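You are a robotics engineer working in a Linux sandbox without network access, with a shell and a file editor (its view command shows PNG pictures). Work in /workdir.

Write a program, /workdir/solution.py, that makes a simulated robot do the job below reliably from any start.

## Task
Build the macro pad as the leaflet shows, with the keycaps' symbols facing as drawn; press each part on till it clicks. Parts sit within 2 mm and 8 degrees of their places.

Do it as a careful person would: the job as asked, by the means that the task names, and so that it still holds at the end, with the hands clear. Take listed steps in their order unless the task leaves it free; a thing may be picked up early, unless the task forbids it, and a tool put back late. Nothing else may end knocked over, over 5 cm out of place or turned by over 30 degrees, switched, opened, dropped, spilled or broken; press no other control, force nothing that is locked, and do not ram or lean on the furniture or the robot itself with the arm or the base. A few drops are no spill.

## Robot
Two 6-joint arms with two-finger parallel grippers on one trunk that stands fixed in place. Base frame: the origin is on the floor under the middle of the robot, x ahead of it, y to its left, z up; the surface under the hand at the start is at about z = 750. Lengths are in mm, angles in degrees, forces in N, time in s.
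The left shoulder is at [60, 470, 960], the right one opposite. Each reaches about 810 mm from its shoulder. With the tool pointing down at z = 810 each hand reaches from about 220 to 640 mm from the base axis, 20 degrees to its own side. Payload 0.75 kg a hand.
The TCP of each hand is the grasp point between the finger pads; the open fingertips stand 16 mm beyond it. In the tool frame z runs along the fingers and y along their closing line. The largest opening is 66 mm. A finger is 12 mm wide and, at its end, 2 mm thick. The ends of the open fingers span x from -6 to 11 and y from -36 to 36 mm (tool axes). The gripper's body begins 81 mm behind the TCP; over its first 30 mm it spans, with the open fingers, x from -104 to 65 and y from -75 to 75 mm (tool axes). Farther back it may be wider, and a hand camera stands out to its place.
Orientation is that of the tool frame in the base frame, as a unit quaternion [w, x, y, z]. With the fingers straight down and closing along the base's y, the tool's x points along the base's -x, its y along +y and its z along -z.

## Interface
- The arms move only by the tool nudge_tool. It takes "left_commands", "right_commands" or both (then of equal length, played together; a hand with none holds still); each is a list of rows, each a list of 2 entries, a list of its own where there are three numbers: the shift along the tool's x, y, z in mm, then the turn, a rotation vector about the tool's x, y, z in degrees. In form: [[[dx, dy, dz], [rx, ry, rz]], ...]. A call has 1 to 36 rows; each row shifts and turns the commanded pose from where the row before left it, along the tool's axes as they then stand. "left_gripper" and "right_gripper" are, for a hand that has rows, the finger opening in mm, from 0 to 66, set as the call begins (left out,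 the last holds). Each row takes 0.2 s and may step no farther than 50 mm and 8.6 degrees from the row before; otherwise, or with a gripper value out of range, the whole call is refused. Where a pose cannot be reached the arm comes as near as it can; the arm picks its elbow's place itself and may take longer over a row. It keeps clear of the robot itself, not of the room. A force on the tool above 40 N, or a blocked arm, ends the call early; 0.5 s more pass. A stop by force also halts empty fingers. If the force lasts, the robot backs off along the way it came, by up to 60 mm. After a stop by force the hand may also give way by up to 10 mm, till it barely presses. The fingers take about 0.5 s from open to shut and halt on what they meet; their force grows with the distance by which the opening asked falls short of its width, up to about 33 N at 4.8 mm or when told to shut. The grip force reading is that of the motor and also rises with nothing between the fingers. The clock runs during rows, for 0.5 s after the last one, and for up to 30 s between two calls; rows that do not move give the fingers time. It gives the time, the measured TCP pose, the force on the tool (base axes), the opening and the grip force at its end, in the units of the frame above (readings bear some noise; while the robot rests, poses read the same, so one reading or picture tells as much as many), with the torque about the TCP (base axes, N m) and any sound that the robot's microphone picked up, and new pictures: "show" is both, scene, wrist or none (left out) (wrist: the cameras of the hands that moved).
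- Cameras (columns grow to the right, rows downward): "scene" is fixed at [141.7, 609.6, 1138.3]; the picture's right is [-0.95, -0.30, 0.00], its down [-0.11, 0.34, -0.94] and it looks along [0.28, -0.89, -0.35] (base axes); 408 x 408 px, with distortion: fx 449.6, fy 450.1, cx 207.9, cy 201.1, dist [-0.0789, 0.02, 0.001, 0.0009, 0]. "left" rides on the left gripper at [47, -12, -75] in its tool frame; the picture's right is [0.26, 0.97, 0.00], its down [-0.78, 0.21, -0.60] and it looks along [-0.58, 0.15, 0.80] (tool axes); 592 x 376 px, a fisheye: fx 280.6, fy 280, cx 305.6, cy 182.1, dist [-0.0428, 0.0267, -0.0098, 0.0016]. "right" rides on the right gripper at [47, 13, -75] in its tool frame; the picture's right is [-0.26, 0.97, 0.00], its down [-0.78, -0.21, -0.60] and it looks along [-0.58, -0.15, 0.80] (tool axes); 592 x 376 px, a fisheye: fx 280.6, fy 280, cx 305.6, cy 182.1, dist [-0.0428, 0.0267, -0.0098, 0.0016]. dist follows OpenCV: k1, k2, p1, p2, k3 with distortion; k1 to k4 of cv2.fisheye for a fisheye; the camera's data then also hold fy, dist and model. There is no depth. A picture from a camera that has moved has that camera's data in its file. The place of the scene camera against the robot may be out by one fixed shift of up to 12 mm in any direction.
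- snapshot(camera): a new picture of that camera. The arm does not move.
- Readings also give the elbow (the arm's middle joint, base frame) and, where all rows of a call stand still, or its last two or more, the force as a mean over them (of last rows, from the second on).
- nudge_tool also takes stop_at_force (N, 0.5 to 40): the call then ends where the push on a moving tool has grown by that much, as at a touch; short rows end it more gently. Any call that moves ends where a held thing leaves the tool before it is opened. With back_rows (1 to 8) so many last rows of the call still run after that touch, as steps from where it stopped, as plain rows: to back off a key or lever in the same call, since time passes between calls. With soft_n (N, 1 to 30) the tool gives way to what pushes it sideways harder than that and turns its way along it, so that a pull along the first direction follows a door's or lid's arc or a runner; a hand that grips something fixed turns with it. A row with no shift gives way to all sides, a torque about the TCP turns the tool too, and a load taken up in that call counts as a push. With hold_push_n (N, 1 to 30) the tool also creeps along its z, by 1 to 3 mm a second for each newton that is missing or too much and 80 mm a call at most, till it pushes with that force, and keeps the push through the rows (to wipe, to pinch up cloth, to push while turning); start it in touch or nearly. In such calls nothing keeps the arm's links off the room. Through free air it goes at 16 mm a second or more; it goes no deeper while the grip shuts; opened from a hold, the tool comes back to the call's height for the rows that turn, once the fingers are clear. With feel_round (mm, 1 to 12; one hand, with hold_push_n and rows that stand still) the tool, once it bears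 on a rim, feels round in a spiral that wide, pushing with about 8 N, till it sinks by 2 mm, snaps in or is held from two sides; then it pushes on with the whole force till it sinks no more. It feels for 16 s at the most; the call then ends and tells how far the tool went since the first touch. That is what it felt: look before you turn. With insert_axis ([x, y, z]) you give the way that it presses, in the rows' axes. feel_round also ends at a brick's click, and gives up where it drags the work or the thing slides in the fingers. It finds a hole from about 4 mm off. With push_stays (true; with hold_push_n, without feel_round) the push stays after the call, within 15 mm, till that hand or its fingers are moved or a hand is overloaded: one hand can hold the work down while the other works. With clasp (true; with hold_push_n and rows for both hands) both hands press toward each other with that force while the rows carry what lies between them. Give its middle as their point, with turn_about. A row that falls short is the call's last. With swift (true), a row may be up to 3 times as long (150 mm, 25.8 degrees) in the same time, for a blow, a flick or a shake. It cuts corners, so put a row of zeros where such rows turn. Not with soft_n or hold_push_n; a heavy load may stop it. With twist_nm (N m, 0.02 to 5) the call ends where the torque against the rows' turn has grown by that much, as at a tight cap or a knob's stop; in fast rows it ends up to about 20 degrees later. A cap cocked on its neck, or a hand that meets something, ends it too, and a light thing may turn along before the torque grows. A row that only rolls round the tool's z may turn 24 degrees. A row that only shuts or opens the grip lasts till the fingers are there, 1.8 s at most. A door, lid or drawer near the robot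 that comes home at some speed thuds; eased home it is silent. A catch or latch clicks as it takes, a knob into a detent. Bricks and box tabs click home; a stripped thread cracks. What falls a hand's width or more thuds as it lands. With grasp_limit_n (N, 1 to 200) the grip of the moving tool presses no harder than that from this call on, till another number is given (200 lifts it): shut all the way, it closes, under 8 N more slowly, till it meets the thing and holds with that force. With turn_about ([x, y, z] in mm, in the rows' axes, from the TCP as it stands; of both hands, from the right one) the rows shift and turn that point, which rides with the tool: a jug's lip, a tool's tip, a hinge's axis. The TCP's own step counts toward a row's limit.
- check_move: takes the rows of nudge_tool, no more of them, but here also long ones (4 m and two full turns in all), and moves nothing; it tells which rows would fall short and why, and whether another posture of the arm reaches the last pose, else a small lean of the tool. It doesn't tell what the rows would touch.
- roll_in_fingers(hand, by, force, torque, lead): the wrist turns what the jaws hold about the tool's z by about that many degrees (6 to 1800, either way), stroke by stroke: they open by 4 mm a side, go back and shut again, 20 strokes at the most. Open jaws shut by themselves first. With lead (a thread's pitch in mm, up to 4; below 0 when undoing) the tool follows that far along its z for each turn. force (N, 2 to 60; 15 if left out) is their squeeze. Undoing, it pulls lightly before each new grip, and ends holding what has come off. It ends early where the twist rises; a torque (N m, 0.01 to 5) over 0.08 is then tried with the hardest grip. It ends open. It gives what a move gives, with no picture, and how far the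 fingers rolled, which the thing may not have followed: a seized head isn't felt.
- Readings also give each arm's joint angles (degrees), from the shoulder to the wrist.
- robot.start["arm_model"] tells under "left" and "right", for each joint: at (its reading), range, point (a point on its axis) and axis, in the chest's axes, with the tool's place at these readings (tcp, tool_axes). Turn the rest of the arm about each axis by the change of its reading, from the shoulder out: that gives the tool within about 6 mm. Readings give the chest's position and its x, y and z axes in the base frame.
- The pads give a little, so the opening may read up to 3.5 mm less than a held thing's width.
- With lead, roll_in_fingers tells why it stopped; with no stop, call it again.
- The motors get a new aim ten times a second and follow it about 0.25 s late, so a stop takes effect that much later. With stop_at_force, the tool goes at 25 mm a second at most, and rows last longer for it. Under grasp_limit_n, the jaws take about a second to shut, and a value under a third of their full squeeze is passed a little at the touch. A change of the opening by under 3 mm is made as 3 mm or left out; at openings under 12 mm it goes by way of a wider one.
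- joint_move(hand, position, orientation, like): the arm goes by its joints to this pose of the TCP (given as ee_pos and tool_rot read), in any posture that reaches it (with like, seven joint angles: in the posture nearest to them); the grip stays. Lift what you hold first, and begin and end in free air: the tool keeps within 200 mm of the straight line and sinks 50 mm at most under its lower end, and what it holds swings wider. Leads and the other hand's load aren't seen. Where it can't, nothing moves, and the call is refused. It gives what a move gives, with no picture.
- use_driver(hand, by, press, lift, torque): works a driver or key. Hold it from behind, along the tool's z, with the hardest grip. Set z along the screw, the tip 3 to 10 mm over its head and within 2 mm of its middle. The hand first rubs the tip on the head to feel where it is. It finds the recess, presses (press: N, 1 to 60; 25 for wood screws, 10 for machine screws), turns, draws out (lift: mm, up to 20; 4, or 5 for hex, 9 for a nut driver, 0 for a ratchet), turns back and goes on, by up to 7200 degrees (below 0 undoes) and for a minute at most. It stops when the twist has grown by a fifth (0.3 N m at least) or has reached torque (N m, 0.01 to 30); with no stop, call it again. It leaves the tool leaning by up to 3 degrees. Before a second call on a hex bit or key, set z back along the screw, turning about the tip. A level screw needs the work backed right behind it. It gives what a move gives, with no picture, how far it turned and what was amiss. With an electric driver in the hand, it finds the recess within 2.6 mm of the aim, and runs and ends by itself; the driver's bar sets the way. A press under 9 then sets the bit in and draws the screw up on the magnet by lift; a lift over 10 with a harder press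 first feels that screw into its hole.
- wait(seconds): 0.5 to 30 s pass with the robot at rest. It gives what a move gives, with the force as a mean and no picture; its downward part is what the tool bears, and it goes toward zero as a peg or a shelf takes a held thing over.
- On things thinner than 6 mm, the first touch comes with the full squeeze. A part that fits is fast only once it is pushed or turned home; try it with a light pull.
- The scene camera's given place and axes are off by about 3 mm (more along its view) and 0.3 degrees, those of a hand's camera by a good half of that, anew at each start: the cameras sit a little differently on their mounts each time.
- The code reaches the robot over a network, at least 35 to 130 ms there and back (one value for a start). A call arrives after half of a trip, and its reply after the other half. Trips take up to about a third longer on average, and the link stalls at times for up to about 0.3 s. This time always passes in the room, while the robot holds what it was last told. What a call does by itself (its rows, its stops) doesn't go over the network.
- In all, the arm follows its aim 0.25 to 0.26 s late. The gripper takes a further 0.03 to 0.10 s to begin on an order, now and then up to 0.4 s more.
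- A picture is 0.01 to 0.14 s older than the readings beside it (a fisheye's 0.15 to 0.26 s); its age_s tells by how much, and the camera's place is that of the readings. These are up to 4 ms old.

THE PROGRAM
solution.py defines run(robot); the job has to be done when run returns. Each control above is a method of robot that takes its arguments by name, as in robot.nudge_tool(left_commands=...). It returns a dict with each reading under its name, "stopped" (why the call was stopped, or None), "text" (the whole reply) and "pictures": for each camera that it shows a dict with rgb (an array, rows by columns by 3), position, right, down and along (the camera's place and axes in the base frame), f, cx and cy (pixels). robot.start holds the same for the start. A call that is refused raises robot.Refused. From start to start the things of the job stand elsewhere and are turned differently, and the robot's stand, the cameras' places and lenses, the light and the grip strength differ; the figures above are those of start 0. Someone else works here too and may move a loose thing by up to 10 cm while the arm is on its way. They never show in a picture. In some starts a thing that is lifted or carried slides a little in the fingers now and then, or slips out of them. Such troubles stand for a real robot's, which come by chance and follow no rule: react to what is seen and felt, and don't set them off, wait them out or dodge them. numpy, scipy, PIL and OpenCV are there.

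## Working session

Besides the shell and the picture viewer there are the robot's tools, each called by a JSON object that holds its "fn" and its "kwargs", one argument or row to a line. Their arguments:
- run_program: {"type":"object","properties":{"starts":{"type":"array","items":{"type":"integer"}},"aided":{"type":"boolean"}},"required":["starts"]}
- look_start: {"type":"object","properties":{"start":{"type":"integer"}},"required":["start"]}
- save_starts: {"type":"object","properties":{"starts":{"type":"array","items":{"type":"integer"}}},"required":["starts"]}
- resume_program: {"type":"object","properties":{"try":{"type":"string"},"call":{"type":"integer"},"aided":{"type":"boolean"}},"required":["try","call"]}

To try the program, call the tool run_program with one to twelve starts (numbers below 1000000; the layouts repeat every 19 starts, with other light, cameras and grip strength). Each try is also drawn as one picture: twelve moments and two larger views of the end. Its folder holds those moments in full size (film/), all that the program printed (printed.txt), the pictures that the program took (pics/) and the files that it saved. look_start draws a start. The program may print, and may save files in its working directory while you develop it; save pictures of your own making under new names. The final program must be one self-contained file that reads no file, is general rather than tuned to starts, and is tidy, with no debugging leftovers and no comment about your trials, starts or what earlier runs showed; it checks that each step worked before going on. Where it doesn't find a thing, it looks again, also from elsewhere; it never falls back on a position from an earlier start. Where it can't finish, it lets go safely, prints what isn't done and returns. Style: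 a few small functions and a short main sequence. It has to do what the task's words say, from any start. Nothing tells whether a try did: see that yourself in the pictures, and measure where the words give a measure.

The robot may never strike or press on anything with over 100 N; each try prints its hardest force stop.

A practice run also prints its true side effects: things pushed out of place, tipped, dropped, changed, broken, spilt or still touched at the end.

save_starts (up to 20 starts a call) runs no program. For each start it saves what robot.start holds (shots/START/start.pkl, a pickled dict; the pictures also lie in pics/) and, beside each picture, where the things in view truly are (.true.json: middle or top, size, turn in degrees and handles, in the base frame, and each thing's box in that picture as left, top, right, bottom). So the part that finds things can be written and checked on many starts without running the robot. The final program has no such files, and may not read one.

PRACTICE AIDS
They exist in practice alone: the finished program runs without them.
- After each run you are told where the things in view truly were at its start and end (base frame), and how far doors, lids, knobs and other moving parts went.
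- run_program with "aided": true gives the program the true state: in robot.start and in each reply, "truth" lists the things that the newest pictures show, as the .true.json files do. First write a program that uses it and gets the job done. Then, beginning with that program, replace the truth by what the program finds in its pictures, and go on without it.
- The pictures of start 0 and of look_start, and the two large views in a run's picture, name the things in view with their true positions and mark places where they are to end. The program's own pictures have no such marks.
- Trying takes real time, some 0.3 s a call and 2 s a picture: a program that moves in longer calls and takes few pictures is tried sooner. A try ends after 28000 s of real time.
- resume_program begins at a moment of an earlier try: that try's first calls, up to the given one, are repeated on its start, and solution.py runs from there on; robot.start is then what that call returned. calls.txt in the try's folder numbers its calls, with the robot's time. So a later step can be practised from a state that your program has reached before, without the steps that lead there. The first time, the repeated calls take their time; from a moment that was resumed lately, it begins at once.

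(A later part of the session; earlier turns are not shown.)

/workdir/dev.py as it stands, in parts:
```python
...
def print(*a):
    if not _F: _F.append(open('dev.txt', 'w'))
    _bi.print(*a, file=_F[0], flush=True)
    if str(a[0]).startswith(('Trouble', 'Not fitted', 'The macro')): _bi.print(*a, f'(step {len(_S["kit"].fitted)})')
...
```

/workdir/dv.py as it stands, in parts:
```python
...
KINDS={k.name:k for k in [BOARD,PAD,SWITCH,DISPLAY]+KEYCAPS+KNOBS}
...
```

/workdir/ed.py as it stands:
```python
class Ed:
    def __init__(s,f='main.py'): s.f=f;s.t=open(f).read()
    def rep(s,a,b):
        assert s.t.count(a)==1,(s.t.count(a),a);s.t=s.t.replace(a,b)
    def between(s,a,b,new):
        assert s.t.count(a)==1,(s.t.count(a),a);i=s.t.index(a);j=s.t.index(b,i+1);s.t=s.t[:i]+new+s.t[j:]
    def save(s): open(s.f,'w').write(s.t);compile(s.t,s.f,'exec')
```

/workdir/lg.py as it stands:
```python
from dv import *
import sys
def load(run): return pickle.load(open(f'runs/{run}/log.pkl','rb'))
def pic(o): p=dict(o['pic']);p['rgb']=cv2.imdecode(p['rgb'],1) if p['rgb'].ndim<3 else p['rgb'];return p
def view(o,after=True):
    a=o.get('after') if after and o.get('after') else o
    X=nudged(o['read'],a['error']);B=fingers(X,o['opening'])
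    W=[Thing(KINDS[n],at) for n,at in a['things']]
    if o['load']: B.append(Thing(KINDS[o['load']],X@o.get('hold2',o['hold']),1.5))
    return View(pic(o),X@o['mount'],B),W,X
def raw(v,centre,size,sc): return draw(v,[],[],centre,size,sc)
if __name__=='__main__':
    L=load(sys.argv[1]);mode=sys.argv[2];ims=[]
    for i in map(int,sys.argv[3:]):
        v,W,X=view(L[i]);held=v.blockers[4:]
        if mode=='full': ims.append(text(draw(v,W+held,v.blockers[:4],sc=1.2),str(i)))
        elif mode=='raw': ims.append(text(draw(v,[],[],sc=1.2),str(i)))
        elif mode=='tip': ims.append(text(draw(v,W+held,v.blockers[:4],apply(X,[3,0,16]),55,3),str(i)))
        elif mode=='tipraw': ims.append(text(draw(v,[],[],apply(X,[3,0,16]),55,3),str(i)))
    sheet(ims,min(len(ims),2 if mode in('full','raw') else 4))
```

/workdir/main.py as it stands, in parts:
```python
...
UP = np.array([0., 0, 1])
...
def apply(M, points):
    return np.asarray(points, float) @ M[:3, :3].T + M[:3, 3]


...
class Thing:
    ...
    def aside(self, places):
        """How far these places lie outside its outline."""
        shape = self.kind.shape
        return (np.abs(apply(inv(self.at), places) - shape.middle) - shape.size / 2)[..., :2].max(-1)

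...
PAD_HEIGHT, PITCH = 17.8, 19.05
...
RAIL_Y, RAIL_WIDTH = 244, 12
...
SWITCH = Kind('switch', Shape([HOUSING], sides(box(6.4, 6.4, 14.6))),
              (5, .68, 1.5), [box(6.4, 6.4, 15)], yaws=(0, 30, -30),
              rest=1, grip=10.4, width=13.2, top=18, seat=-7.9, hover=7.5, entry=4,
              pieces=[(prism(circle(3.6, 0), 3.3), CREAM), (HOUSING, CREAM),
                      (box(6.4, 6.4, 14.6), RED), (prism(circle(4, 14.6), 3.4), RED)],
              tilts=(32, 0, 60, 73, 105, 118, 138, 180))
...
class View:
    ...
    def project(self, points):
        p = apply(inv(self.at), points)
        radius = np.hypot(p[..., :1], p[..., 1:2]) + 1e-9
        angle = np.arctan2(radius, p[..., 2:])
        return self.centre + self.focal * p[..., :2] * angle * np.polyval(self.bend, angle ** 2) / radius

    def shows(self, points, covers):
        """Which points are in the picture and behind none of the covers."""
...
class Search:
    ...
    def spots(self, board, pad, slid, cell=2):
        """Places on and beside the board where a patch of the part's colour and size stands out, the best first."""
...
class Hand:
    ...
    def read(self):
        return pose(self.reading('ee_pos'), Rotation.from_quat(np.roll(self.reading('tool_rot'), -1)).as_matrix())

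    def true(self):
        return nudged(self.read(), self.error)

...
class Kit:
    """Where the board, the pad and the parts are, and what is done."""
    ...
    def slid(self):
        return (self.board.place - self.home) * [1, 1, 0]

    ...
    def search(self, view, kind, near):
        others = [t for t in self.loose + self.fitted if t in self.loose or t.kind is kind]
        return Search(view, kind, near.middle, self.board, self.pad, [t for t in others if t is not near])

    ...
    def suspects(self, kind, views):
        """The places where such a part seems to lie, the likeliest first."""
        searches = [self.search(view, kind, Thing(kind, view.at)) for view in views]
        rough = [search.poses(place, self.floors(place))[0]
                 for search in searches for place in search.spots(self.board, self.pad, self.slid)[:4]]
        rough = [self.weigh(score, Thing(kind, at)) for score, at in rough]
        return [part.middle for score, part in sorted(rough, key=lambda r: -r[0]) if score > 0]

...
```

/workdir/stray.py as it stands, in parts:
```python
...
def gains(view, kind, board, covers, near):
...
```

```bash
cd /workdir && cat dev.py
```

```text
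# ================================================================= DEV APPENDIX
import pickle as _pk, time as _tm, os as _os, builtins as _bi, random as _rd, traceback as _tb
np.set_printoptions(suppress=True, precision=2, linewidth=220)
cv2.setNumThreads(1)
_LOG = []; _F = []
def print(*a):
    if not _F: _F.append(open('dev.txt', 'w'))
    _bi.print(*a, file=_F[0], flush=True)
    if str(a[0]).startswith(('Trouble', 'Not fitted', 'The macro')): _bi.print(*a, f'(step {len(_S["kit"].fitted)})')
def _near(reply, p, name=None):
    T = [t for t in reply.get('truth') or [] if name is None or name in t['name']]
    if not T: return ''
    t = min(T, key=lambda t: norm(np.array(t['centre']) - p))
    return f"{t['name']} {t['centre']} yaw {t['yaw']} tilt {t['tilt']}"
def _wrap(owner, name, after=None, before=None):
    f = getattr(owner, name) if not isinstance(owner, dict) else owner[name]
    def g(*a, **k):
        if before: before(*a, **k)
        r = f(*a, **k)
        if after: after(r, *a, **k)
        return r
    if isinstance(owner, dict): owner[name] = g
    else: setattr(owner, name, g)
_S = dict(fit=0, shifts=0, calls=0)
def _fit(r, *a, **k): _S['fit'] = r[0]; _S.setdefault('fits', []).append(round(float(r[0]), 2))
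_wrap(View, 'fit', _fit)
def _photo(v, h):
    v.hand = h; _S['fits'] = []
    pic = dict(h.reply['pictures'][h.side]); pic['rgb'] = cv2.imencode('.png', pic['rgb'])[1]
    _LOG.append(dict(h=h.side, n=_S['calls'], pic=pic, read=h.read(), error=h.error.copy(), mount=h.mount, opening=h.reading('opening'),
                     load=h.load and h.load.kind.name, hold=None if h.hold is None else h.hold.copy(), clock=h.reply['clock'], truth=h.reply.get('truth'),
                     things=[(t.kind.name, t.at.copy()) for t in _S['kit'].things], fitted=len(_S['kit'].fitted)))
_wrap(Hand, 'photograph', _photo)
_wrap(Kit, '__init__', lambda r, k, robot: _S.update(kit=k))
_wrap(Hand, 'calibrate', lambda r, h, p: print('  mount', h.side, round(h.mount_match, 2)))
_look0 = Kit.look
def _look(kit, h, group):
    try: return _look0(kit, h, group)
    finally:
        _LOG[-1]['after'] = dict(error=h.error.copy(), things=[(t.kind.name, t.at.copy()) for t in kit.things])
        print(f'  look#{len(_LOG)-1} c{_S["calls"]} t={h.reply["clock"]:.0f}', _S['fits'], 'err', h.error.round(1), group[0].kind.name, group[0].place.round(1), round(yaw_of(group[0].at), 1), 'tip', (apply(h.true(), TIP) - group[0].place).round(1) if not h.load else '')
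Kit.look = _look
def _rel(h): return gap(inv(_S['kit'].seat(*_S['kit'].steps[0])) @ h.true() @ h.hold @ pose(2 * UP)).round(1) - [0, 0, 2, 0, 0, 0]
def _hold(q, h, v):
    _LOG[-1]['hold2'] = h.hold.copy(); P = h.true() @ h.hold
    print('     hold', round(q, 2), _rel(h), 'tip', apply(inv(h.hold), TIP).round(1), 'open', h.reading('opening'), 'tool', gap(h.true(), _S['kit'].pad.at @ pose(axes=h.lean))[3:].round(1) if h.lean is not None else '', _near(h.reply, P[:3, 3] + 8 * UP))
_wrap(Hand, 'check_hold', _hold)
_wrap(Hand, 'shift', lambda *a, **k: _S.update(shifts=_S['shifts'] + 1))
_wrap(Hand, 'settle', lambda r, h, p, g, t: print('     settle', _S['shifts'], (g - apply(h.true(), p)).round(2), 'lag', gap(h.aim, h.read())[:3].round(1)), lambda *a: _S.update(shifts=0))
def _sight(r, k, v):
    _LOG[-1]['after'] = dict(error=v.hand.error.copy(), things=[(t.kind.name, t.at.copy()) for t in k.things])
    print(f'  sight#{len(_LOG)-1} c{_S["calls"]}', v.hand.side, _S['fits'], 'board', k.board is not None, 'seen', len(r), 'missing before', len(k.missing()), v.hand.error.round(1))
_wrap(Kit, 'sight', _sight)
def _survey(r, k):
    print('SURVEY', [(t.kind.name[:7], *t.place[:2].round().astype(int).tolist(), round(yaw_of(t.at))) for t in [k.pad, k.board] + k.loose], 'floor', round(k.floor, 1), [h.error.round(1) for h in k.hands], 'MISSING', [x.name for x in k.missing()])
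_wrap(Kit, 'survey', _survey)
_play0 = play
def play(plans, opening=None, **k):
    _S['calls'] += 1; h = list(plans)[0]; t0 = h.reply['clock']
    reply = _play0(plans, opening, **k)
    for l in reply['text'].split('\n'):
        if not l.startswith(('left_', 'right_', 'clock', 'chest', 'left joints', 'right joints', 'stops so far')) and l.strip() and '.png' not in l: print('   TEXT', l[:200])
    if ('hold_push_n' in k or 'stop_at_force' in k) and h.load:
        print('  PUSH', f'c{_S["calls"]}', h.load.kind.name, round(k['stop_at_force']) if 'stop_at_force' in k else 'feel', _rel(h), h.reading('contact_force'), h.reading('opening'), 'dt', round(reply['clock'] - t0, 1), 'clicked', h.clicked)
    elif 'stop_at_force' in k: print('  TOP', f'c{_S["calls"]}', round(k['stop_at_force']), (apply(h.true(), TIP) - apply(_S['kit'].seat(*_S['kit'].steps[0]), _S['kit'].steps[0][0].top * UP)).round(1), h.reading('contact_force'), 'clicked', h.clicked)
    if len(plans) > 1: print('  BOTH', [(h.reading('ee_pos'), h.reading('contact_force'), h.reading('opening')) for h in plans])
    return reply
_grip0 = Hand.grip
def _grip(h, opening, force=FIRM):
    z = h.read()[:3, 3]
    _grip0(h, opening, force)
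    if opening == 0 and h.reading('opening') > 1 and not h.load: print('  GRIP', h.side, h.reading('opening'), h.reading('finger_force'), 'moved', (h.read()[:3, 3] - z).round(1), 'tip', apply(inv(_S['part'].at) @ h.true(), TIP).round(2), _near(h.reply, _S['part'].middle))
    elif opening == 0 and h.load: print('  SQUEEZE', h.reading('opening'), h.reading('finger_force'))
Hand.grip = _grip
def _relax(r, h):
    _S['calls'] += 1; print('  RELAX', gap(h.read(), h.aim).round(1), h.reading('contact_force'), h.reply['stopped'])
_wrap(Hand, 'relax', _relax)
def _d(h, T): return f"{h.side} tilt {np.degrees(np.arcsin(T[2, 0])):.0f} stretch {h.stretch(T):.0f} roll {h.roll(T):.0f} at {T[:3, 3].round()}"
def _p(t): return f"{t.kind.name} {t.middle.round(1)} tilt {tilt_of(t.at):.0f} yaw {yaw_of(t.at):.0f}"
def _before_pick(kit, g):
    _S['part'] = g.part
    print('=====', len(kit.fitted), _p(g.part), f'c{_S["calls"]}', 'FIT' if g.lean is not None else 'TURN', _d(g.hand, g.tool), 'open', round(g.opening), 'cost', round(g.cost), 'crowd', round(kit.crowding(g.tool, g.opening, g.part), 1))
_wrap(globals(), 'pick', None, _before_pick)
_wrap(globals(), 'set_down', None, lambda kit, h: print('SET DOWN', f'c{_S["calls"]}'))
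_wrap(globals(), 'resting_tools', lambda r, kit, h: print('   put', _d(h, r[0]), _p(Thing(h.load.kind, r[0] @ h.hold))))
_wrap(globals(), 'recover', None, lambda kit, n: print('RECOVER', n, f'c{_S["calls"]}'))
_wrap(Hand, 'reaches', lambda r, h, T, f: r or print('   unreachable', _d(h, T[0])))
def _inspect(r, k, kind, place, *a):
    h = [h for h in k.hands if h.side == _LOG[-1]['h']][0]
    _LOG[-1]['after'] = dict(error=h.error.copy(), things=[(t.kind.name, t.at.copy()) for t in k.things + [r[1]]]); _LOG[-1]['place'] = place
    print(f'  INSPECT#{len(_LOG)-1} c{_S["calls"]} t={h.reply["clock"]:.0f}', _S['fits'], np.round(place), 'score', round(r[0], 2), _p(r[1]), '|', _near(h.reply, r[1].middle))
_wrap(Kit, 'inspect', _inspect)
def _orient(v, k, h):
    _LOG[-1]['after'] = dict(error=h.error.copy(), things=[(t.kind.name, t.at.copy()) for t in k.things])
    print(f'  orient#{len(_LOG)-1} c{_S["calls"]}', _S['fits'], 'err', h.error.round(1), 'roll', round(h.roll(h.read())), h.reading('joint angles')[-1])
_wrap(Kit, 'orient', _orient)
_wrap(Kit, 'hunt', None, lambda k, kind, views: print('HUNT', kind.name))
_wrap(globals(), 'slide_board', lambda r, kit, by: print('SLID', kit.slid), lambda kit, by: (print('SLIDE', by), _S.update(part=kit.board)))
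_wrap(globals(), 'engaged', lambda r, kit, h, spot: print('  ENGAGED', r, _S['fits'], _rel(h), 'tip', apply(inv(h.hold), TIP).round(1)))
def _start(): return int(_os.getcwd().split('start')[-1])
def _setup(): pass
_run = run
def run(robot):
    t = _tm.process_time(); _setup()
    try: _run(robot)
    except Exception: print(_tb.format_exc()); raise
    finally:
        _pk.dump(_LOG, open('log.pkl', 'wb')); print('cpu', round(_tm.process_time() - t))
```

```bash
cd /workdir && grep -c HUNT runs/04[0-7]*/dev.txt runs/050*/dev.txt | grep -v ":0"; grep -h -A6 HUNT runs/04[4-7]*/dev.txt | cut -c1-170 | grep -E "HUNT|INSPECT" | head -60; cat dv.py | head -20
```

```text
runs/040_start79/dev.txt:1
runs/040_start80/dev.txt:1
runs/040_start83/dev.txt:2
runs/040_start86/dev.txt:1
runs/040_start89/dev.txt:8
runs/040_start91/dev.txt:9
runs/040_start94/dev.txt:1
runs/041_start100/dev.txt:1
runs/041_start101/dev.txt:5
runs/041_start102/dev.txt:1
runs/041_start104/dev.txt:3
runs/041_start105/dev.txt:2
runs/041_start95/dev.txt:3
runs/041_start97/dev.txt:1
runs/041_start99/dev.txt:5
runs/043_start5003/dev.txt:1
runs/043_start5004/dev.txt:1
runs/043_start5005/dev.txt:2
runs/043_start5008/dev.txt:4
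runs/043_start5009/dev.txt:1
runs/043_start5016/dev.txt:1
runs/043_start5023/dev.txt:2
runs/043_start5027/dev.txt:1
runs/044_start1021/dev.txt:2
runs/044_start1024/dev.txt:2
runs/044_start2021/dev.txt:1
runs/044_start2024/dev.txt:1
runs/044_start2027/dev.txt:1
runs/044_start4024/dev.txt:1
runs/044_start5008/dev.txt:1
runs/045_start114/dev.txt:1
runs/045_start116/dev.txt:1
runs/045_start117/dev.txt:1
runs/045_start118/dev.txt:1
runs/046_start120/dev.txt:1
runs/046_start125/dev.txt:2
runs/046_start126/dev.txt:1
runs/046_start127/dev.txt:1
runs/046_start128/dev.txt:3
runs/046_start129/dev.txt:2
runs/050_start200/dev.txt:7
HUNT switch
  INSPECT#27 c85 t=190 [0.87] [395.  54. 764.] score 0.89 switch [395.8  52.9 764.1] tilt 107 yaw -24 | 
HUNT switch
  INSPECT#64 c252 t=454 [0.85] [345.   4. 764.] score 0.86 switch [345.7   5.3 764.2] tilt 99 yaw 128 | 
HUNT switch
  INSPECT#37 c99 t=224 [0.82] [442. 111. 764.] score 0.98 switch [441.8 110.4 764.2] tilt 139 yaw 147 | 
HUNT switch
  INSPECT#80 c292 t=558 [0.81] [481.  87. 763.] score 0.86 switch [479.2  87.8 763.7] tilt 112 yaw 113 | 
HUNT blue keycap
  INSPECT#46 c185 t=314 [0.81] [345. -11. 781.] score 0.85 blue keycap [344.2 -10.4 780.5] tilt 3 yaw -1 | 
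HUNT teal keycap
  INSPECT#27 c158 t=236 [0.8] [ 512. -165.  765.] score 0.85 teal keycap [ 511.4 -164.8  764.7] tilt 4 yaw -0 | 
HUNT yellow keycap
  INSPECT#36 c171 t=300 [0.91] [474. -72. 782.] score 0.82 yellow keycap [476.3 -71.2 781.9] tilt 175 yaw 101 | 
HUNT large knob
  INSPECT#31 c119 t=240 [0.88] [ 430. -116.  765.] score 0.02 large knob [ 440.5 -126.4  772. ] tilt 95 yaw -88 | 
  INSPECT#32 c121 t=243 [0.83] [ 369. -148.  772.] score 0.01 large knob [ 392.2 -137.3  771.9] tilt 92 yaw -8 | 
  INSPECT#33 c123 t=246 [0.76] [392. -75. 765.] score -0.14 large knob [376.2 -76.3 772. ] tilt 90 yaw -80 | 
HUNT display
  INSPECT#37 c111 t=239 [0.91] [ 355. -301.  770.] score 0.11 display [ 365.3 -318.   766.7] tilt 90 yaw -106 | 
  INSPECT#38 c113 t=243 [0.94] [ 418. -303.  770.] score -0.12 display [ 399.9 -311.3  770.1] tilt 0 yaw -140 | 
  INSPECT#39 c115 t=247 [0.89] [362. -69. 784.] score 0.65 display [362.5 -69.7 784.5] tilt 90 yaw -178 | 
HUNT switch
  INSPECT#62 c361 t=488 [0.89] [429.  87. 765.] score 0.95 switch [428.4  86.2 763.5] tilt 33 yaw 172 | 
HUNT large knob
  INSPECT#148 c989 t=1313 [0.0] [397. 157. 764.] score 0.89 large knob [397.7 156.1 765.6] tilt 3 yaw 159 | 
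HUNT switch
  INSPECT#39 c193 t=328 [0.89] [438. -13. 768.] score 0.83 switch [438.8 -12.6 768.3] tilt 83 yaw 165 | 
HUNT switch
  INSPECT#68 c349 t=512 [0.91] [489.  79. 766.] score 0.88 switch [488.2  78.4 766.3] tilt 111 yaw -89 | 
HUNT blue keycap
  INSPECT#128 c786 t=1043 [0.98] [ 353. -263.  763.] score 0.81 blue keycap [ 352.8 -262.2  762.7] tilt 2 yaw 2 | 
HUNT switch
  INSPECT#40 c242 t=344 [0.89] [377.  91. 769.] score 1.04 switch [376.9  91.3 768.7] tilt 1 yaw 1 | 
HUNT switch
  INSPECT#85 c505 t=702 [0.92] [361. -74. 786.] score 0.69 switch [360.6 -76.2 785.4] tilt 121 yaw -95 | 
  INSPECT#86 c507 t=707 [0.98] [ 309. -361.  761.] score 0.36 switch [ 296.2 -357.7  759.6] tilt 137 yaw 176 | 
  INSPECT#87 c509 t=711 [0.96] [ 228. -273.  760.] score 0.4 switch [ 218.2 -269.   759.6] tilt 138 yaw 86 | 
HUNT switch
  INSPECT#76 c416 t=544 [0.84] [404.  25. 782.] score 0.9 switch [406.3  23.8 781.7] tilt 1 yaw -90 | 
HUNT switch
  INSPECT#43 c185 t=340 [0.74] [479.  95. 766.] score 0.81 switch [478.9  95.  766.3] tilt 72 yaw -85 | 
HUNT switch
  INSPECT#30 c141 t=210 [0.9] [431.  89. 766.] score 0.98 switch [431.5  89.2 765.5] tilt 1 yaw 97 | 
HUNT switch
  INSPECT#60 c329 t=450 [0.88] [432.  54. 766.] score 1.01 switch [431.6  54.2 765.3] tilt 1 yaw 95 | 
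HUNT orange keycap
  INSPECT#112 c644 t=840 [0.88] [ 420. -187.  762.] score 0.86 orange keycap [ 420.  -187.   761.7] tilt 2 yaw 180 | 
HUNT switch
  INSPECT#39 c138 t=291 [0.86] [494. 199. 767.] score 1.03 switch [496.  199.6 766.2] tilt 34 yaw -144 | 
HUNT switch
  INSPECT#81 c383 t=622 [0.84] [326. -68. 765.] score 0.36 switch [321.1 -78.9 757.5] tilt 138 yaw 90 | 
  INSPECT#82 c386 t=630 [0.85] [464.   1. 784.] score 0.87 switch [466.2  -0.1 783.8] tilt 25 yaw -4 | 
from main import *
import pickle,time,glob
np.set_printoptions(suppress=True, precision=2, linewidth=200)
cv2.setNumThreads(1)
KINDS={k.name:k for k in [BOARD,PAD,SWITCH,DISPLAY]+KEYCAPS+KNOBS}
def fingers(X,op): return [Thing(k,X@pose([0,w*op/2,0]),.5) for w,k in FINGERS]
def world(d):
    W=[Thing(BOARD,pose([375,-90,758])),Thing(PAD,pose([395,-90,775.8]))]+[Thing(SWITCH,pose([435-60*(i//4),125.3-35*(i%4),759])) for i in range(8)]
    for k,v in dict(orange=[447,-203],white=[387,-203],blue=[327,-203],teal=[447,-252],purple=[387,-252],yellow=[327,-252],red=[387,-301],green=[447,-301]).items(): W.append(Thing(KINDS[k+' keycap'],pose(v+[758])))
    W+=[Thing(KNOBS[0],pose([310.2,59.7,758])),Thing(KNOBS[1],pose([310.2,114.8,758])),Thing(DISPLAY,pose([297,-70,758]))]
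    carry(W,pose(d));return W
def draw(v,things,covers,centre=None,size=40,sc=2):
    im=(255*((v.rgb[:,:,::-1]-1)/255.)**.7).astype(np.uint8);o=np.zeros(2)
    if centre is not None:
        c=v.project(np.array(centre)).round().astype(int);o=c-size;im=cv2.copyMakeBorder(im,300,300,300,300,0)[o[1]+300:o[1]+300+2*size,o[0]+300:o[0]+300+2*size]
    im=cv2.resize(im,None,fx=sc,fy=sc,interpolation=cv2.INTER_CUBIC)
    for u in v.project(v.samples(list(things),list(covers))[0]):
        cv2.circle(im,tuple(np.round(((u-o+.5)*sc-.5)*16).astype(int).tolist()),10,(0,255,0),-1,cv2.LINE_AA,4)
    return im[::-1,::-1].copy()
def sheet(ims,n,name='v/m.png'):
```

```bash
cd /workdir && cat > t106.py <<'E'
from lg import *
import re
def spots2(self, board, pad, slid, cell=2, pen=1.5):
    grid = np.mgrid[-145:130 - min(int(slid[0]), 0):cell, -290:291:cell, 8:9].transpose(1, 2, 3, 0)[:, :, 0]
    places = apply(board.at, grid)
    places[pad.aside(places) < 0] += PAD_HEIGHT * UP
    uv = (self.view.project(places) + self.BORDER).astype(np.float32)
    alike = cv2.remap(self.gains[..., 0].clip(0), uv, None, cv2.INTER_LINEAR)
    alike *= self.view.shows(places.reshape(-1, 3), self.view.blockers).reshape(alike.shape)
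    size = np.median(self.kind.shape.size) / cell
    spot, around, *streaks = (cv2.GaussianBlur(alike, (0, 0), x * size, sigmaY=y * size) for x, y in [(.25, .25), (1, 1), (.25, 2), (2, .25)])
    off = (np.abs(grid[..., 0]) > 105) | (np.abs(grid[..., 1]) > RAIL_Y - 12)
    score = np.where(off, (spot - np.max([around] + streaks, axis=0)) / pen, spot - around)
    peaks = (score == cv2.dilate(score, np.ones((9, 9)))) & (score > .02)
    return places[peaks][np.argsort(-score[peaks])]
runs=sorted(glob.glob('runs/04[3-6]*/dev.txt'))+['runs/050_start200/dev.txt']
part=int(sys.argv[1])
for f in runs[part::2]:
    txt=open(f).read().split('\n')
    if not any(l.startswith('HUNT') for l in txt): continue
    run=f.split('/')[1]; L=load(run); sights=[]; last=None
    for n,l in enumerate(txt):
        if l.startswith('RECOVER'): sights=[]
        m=re.match(r'  sight#(\d+)',l)
        if m: sights.append(int(m[1]))
        if l.startswith('HUNT'):
            kind=KINDS[l[5:]]; true=None
            for l2 in txt[n+1:n+14]:
                m=re.search(r'INSPECT.*score (\S+) .*\[(.*)\] tilt \d+ yaw',l2)
                if m and float(m[1])>.62: true=np.array(m[2].split(),float);break
                if l2.startswith(('HUNT','SURVEY')): break
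            if run=='050_start200' and kind is SWITCH: true=np.array([647,175,758.])
            if true is None or not sights: continue
            v,W,X=view(L[sights[-1]]); nf=L[sights[-1]]['fitted']
            k=Kit.__new__(Kit); k.pad=W[0]; k.board=W[-1]; k.fitted=W[1:1+nf]; k.loose=[t for t in W[1+nf:-1] if norm((t.middle-true)[:2])>8]
            k.home=np.array([525,-39,759.]) if run=='050_start200' else k.board.place
            out=[[],[],[]]
            for i in sights:
                v=view(L[i])[0]; s=k.search(v,kind,Thing(kind,v.at))
                for o,sp in zip(out,(s.spots(k.board,k.pad,k.slid),spots2(s,k.board,k.pad,k.slid),spots2(s,k.board,k.pad,k.slid,pen=2.5))):
                    r=np.where(norm(sp[:,:2]-true[:2],axis=1)<18)[0] if len(sp) else []
                    if len(r): o.append(int(r[0]))
            print(run,kind.name,true,[sorted(o)[:4] for o in out],flush=True)
E
(timeout 280 python t106.py 0 > a0.txt 2>&1 & timeout 280 python t106.py 1 > a1.txt 2>&1; wait); cat a0.txt a1.txt
```

```text
043_start5005 display [319.9 -18.8 769.2] [[0, 0, 0, 0], [0, 0, 0, 0], [0, 0, 0, 0]]
043_start5005 display [324.3 -15.  768.6] [[0, 0, 0, 0], [0, 0, 0, 0], [0, 0, 0, 0]]
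043_start5009 display [405.1  30.1 784.5] [[0, 0, 0, 1], [0, 0, 0, 0], [0, 0, 0, 0]]
043_start5023 display [320.1  32.  761.7] [[0, 0, 0, 0], [0, 0, 0, 0], [0, 0, 0, 0]]
044_start1021 switch [395.8  52.9 764.1] [[0, 0, 0, 0], [0, 0, 0, 0], [0, 0, 0, 0]]
044_start1021 switch [345.7   5.3 764.2] [[0, 0, 0, 0], [0, 0, 0, 0], [0, 0, 0, 0]]
044_start2021 blue keycap [344.2 -10.4 780.5] [[0, 0, 0, 0], [0, 0, 0, 0], [0, 0, 0, 0]]
044_start2027 yellow keycap [476.3 -71.2 781.9] [[0, 0, 0, 0], [0, 0, 0, 0], [0, 0, 0, 0]]
044_start4024 large knob [398.1  61.8 772.4] [[0, 1, 1, 1], [0, 1, 1, 2], [0, 1, 1, 2]]
045_start117 switch [438.8 -12.6 768.3] [[0, 0, 0, 0], [0, 0, 0, 0], [0, 0, 0, 0]]
046_start125 switch [376.9  91.3 768.7] [[0, 0, 0], [0, 0, 0], [0, 0, 0]]
046_start125 switch [360.6 -76.2 785.4] [[0, 0, 0, 0], [0, 0, 0, 0], [0, 0, 0, 0]]
046_start127 switch [478.9  95.  766.3] [[0, 0, 0, 0], [0, 0, 0, 0], [0, 0, 0, 0]]
046_start129 switch [496.  199.6 766.2] [[0, 0, 0, 1], [0, 0, 0, 0], [0, 0, 0, 0]]
046_start129 switch [466.2  -0.1 783.8] [[0, 0, 0, 0], [0, 0, 0, 0], [0, 0, 0, 0]]
050_start200 switch [647. 175. 758.] [[11, 28], [1, 41], [2, 41]]
050_start200 switch [647. 175. 758.] [[9, 26], [1, 37], [3, 38]]
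050_start200 switch [647. 175. 758.] [[9, 26], [1, 37], [3, 38]]
050_start200 switch [647. 175. 758.] [[10, 12], [1, 5], [4, 9]]
050_start200 switch [647. 175. 758.] [[10, 12], [1, 5], [4, 9]]
050_start200 switch [647. 175. 758.] [[11, 12], [1, 5], [2, 9]]
050_start200 switch [647. 175. 758.] [[11, 12], [1, 5], [2, 9]]
043_start5004 display [386.7  30.3 785.8] [[0, 0, 1, 1], [0, 0, 0, 0], [0, 0, 0, 0]]
043_start5008 display [355.5 -70.4 787. ] [[0, 0, 0, 0], [0, 0, 0, 0], [0, 0, 0, 0]]
043_start5008 display [360.7 -68.  788.1] [[0, 0, 0, 0], [0, 0, 0, 0], [0, 0, 0, 0]]
043_start5008 display [359.9 -68.5 788.9] [[0, 0, 0, 0], [0, 0, 0, 0], [0, 0, 0, 0]]
043_start5008 small knob [312.   59.4 769.5] [[0, 0], [0, 0], [0, 0]]
043_start5016 display [344.6 -68.8 783.7] [[0, 0, 1, 1], [0, 0, 0, 0], [0, 0, 0, 0]]
043_start5027 display [326.  -72.5 764.8] [[0, 0, 0, 0], [0, 0, 0, 0], [0, 0, 0, 0]]
044_start1024 switch [441.8 110.4 764.2] [[0, 0, 0, 0], [0, 0, 0, 0], [0, 0, 0, 0]]
044_start1024 switch [479.2  87.8 763.7] [[0, 0, 0, 0], [0, 0, 0, 0], [0, 0, 0, 0]]
044_start2024 teal keycap [ 511.4 -164.8  764.7] [[0, 0, 0, 0], [0, 0, 0, 0], [0, 0, 0, 0]]
044_start5008 display [362.5 -69.7 784.5] [[0, 0, 1, 1], [0, 0, 0, 1], [0, 0, 0, 1]]
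045_start114 switch [428.4  86.2 763.5] [[0, 0, 0, 0], [0, 0, 0, 0], [0, 0, 0, 0]]
045_start116 large knob [397.7 156.1 765.6] [[0, 0, 2], [0, 0, 2], [0, 0, 2]]
045_start118 switch [488.2  78.4 766.3] [[0, 0, 0, 0], [0, 0, 0, 0], [0, 0, 0, 0]]
046_start120 blue keycap [ 352.8 -262.2  762.7] [[0, 0, 0], [0, 0, 0], [0, 0, 0]]
046_start126 switch [406.3  23.8 781.7] [[0, 0, 0, 0], [0, 0, 0, 0], [0, 0, 0, 0]]
046_start128 switch [431.5  89.2 765.5] [[0, 0], [0, 0], [0, 0]]
046_start128 switch [431.6  54.2 765.3] [[0, 0, 0], [0, 0, 0], [0, 0, 0]]
046_start128 orange keycap [ 420.  -187.   761.7] [[0, 0, 0, 0], [0, 0, 0, 0], [0, 0, 0, 0]]
```

```bash
cd /workdir && python - <<'E'
from ed import Ed
e=Ed()
e.rep('''        """Places on and beside the board where a patch of the part's colour and size stands out, the best first."""
''','''        """Places on and beside the board where a patch of the part's colour and size stands out, the best first.
        The board's edges and rails show as streaks, so there the patch has to stand out from those too."""
''')
e.rep('''        score = cv2.GaussianBlur(alike, (0, 0), size / 4) - cv2.GaussianBlur(alike, (0, 0), size)
        score[(np.abs(grid[..., 0]) > 115) | (np.abs(grid[..., 1]) > RAIL_Y - 12)] /= 3
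''','''        spot, *around = (cv2.GaussianBlur(alike, (0, 0), x * size, sigmaY=y * size)
                         for x, y in [(.25, .25), (1, 1), (.25, 2), (2, .25)])
        inside = (np.abs(grid[..., :2]) < [106, RAIL_Y - 11]).all(2)
        score = np.where(inside, spot - around[0], (spot - np.max(around, axis=0)) / 2)
''')
e.rep("1 if aside < 0 else .7), part","1 if aside < 0 else .8), part")
e.save()
E
cat > t107.py <<'E'
from lg import *
import re
txt=open('runs/050_start200/dev.txt').read().split('\n'); L=load('050_start200'); sights=[]; c=0
for l in txt:
    if l.startswith('RECOVER'): sights=[]
    m=re.match(r'  sight#(\d+)',l)
    if m: sights.append(int(m[1]))
    if l.startswith('HUNT'):
        c+=1
        if c not in (1,4): continue
        v,W,X=view(L[sights[-1]]); nf=L[sights[-1]]['fitted']
        k=Kit.__new__(Kit); k.pad=W[0]; k.board=W[-1]; k.fitted=W[1:1+nf]; k.loose=W[1+nf:-1]; k.home=np.array([525,-39,759.])
        print(np.round(k.suspects(SWITCH,[view(L[i])[0] for i in sights]))[:10].tolist())
E
time python t107.py
```

```text
[[344.0, 102.0, 766.0], [341.0, -37.0, 768.0], [337.0, -83.0, 767.0], [342.0, -15.0, 766.0], [300.0, -130.0, 759.0], [337.0, 27.0, 766.0], [337.0, -31.0, 767.0], [343.0, -193.0, 768.0], [335.0, 62.0, 767.0], [337.0, 152.0, 767.0]]
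[[342.0, -15.0, 768.0], [335.0, -29.0, 767.0], [338.0, -84.0, 766.0], [299.0, -131.0, 759.0], [338.0, -90.0, 767.0], [335.0, 61.0, 767.0], [341.0, -127.0, 766.0], [337.0, 149.0, 767.0], [339.0, 98.0, 766.0], [338.0, -6.0, 766.0]]
real	0m39.541s
user	0m39.028s
sys	0m0.272s
```

```bash
cd /workdir && python - <<'E'
from ed import Ed
e=Ed()
e.rep('''        """The places where such a part seems to lie, the likeliest first."""
''','''        """The places where such a part seems to lie, the likeliest first. The board's edge is often taken for one."""
''')
e.rep('''        return [part.middle for score, part in sorted(rough, key=lambda r: -r[0]) if score > 0]
''','''        rough.sort(key=lambda r: -r[0] * (1 if abs(self.board.aside(r[1].middle)) > 7 else .5))
        return [part.middle for score, part in rough if score > 0]
''')
e.save()
E
time python t107.py; python pv.py 2>&1 | head -3
```

```text
[[300.0, -130.0, 759.0], [649.0, 177.0, 759.0], [332.0, -107.0, 758.0], [307.0, 26.0, 759.0], [328.0, 37.0, 759.0], [299.0, 83.0, 759.0], [563.0, -302.0, 759.0], [333.0, -194.0, 759.0], [321.0, -19.0, 759.0], [306.0, 175.0, 759.0]]
[[299.0, -131.0, 759.0], [332.0, 51.0, 759.0], [331.0, -108.0, 758.0], [307.0, 23.0, 759.0], [328.0, 208.0, 759.0], [308.0, 164.0, 759.0], [483.0, -304.0, 759.0], [328.0, 36.0, 758.0], [564.0, -303.0, 759.0], [320.0, 72.0, 759.0]]
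Traceback (most recent call last):
  File "/workdir/pv.py", line 6, in <module>
    run,a,b=sys.argv[1],int(sys.argv[2]),int(sys.argv[3]); mode=sys.argv[4] if len(sys.argv)>4 else 'tip'; step=int(sys.argv[5]) if len(sys.argv)>5 else 1
real	0m40.658s
user	0m39.438s
sys	0m0.383s
```

```bash
cd /workdir && awk 'length>120{print FILENAME": "FNR}' main.py; python -m pyflakes main.py 2>/dev/null; python -c "import main" && cp main.py main_v12.py && cp main.py solution.py
```

```text
(no output)
```

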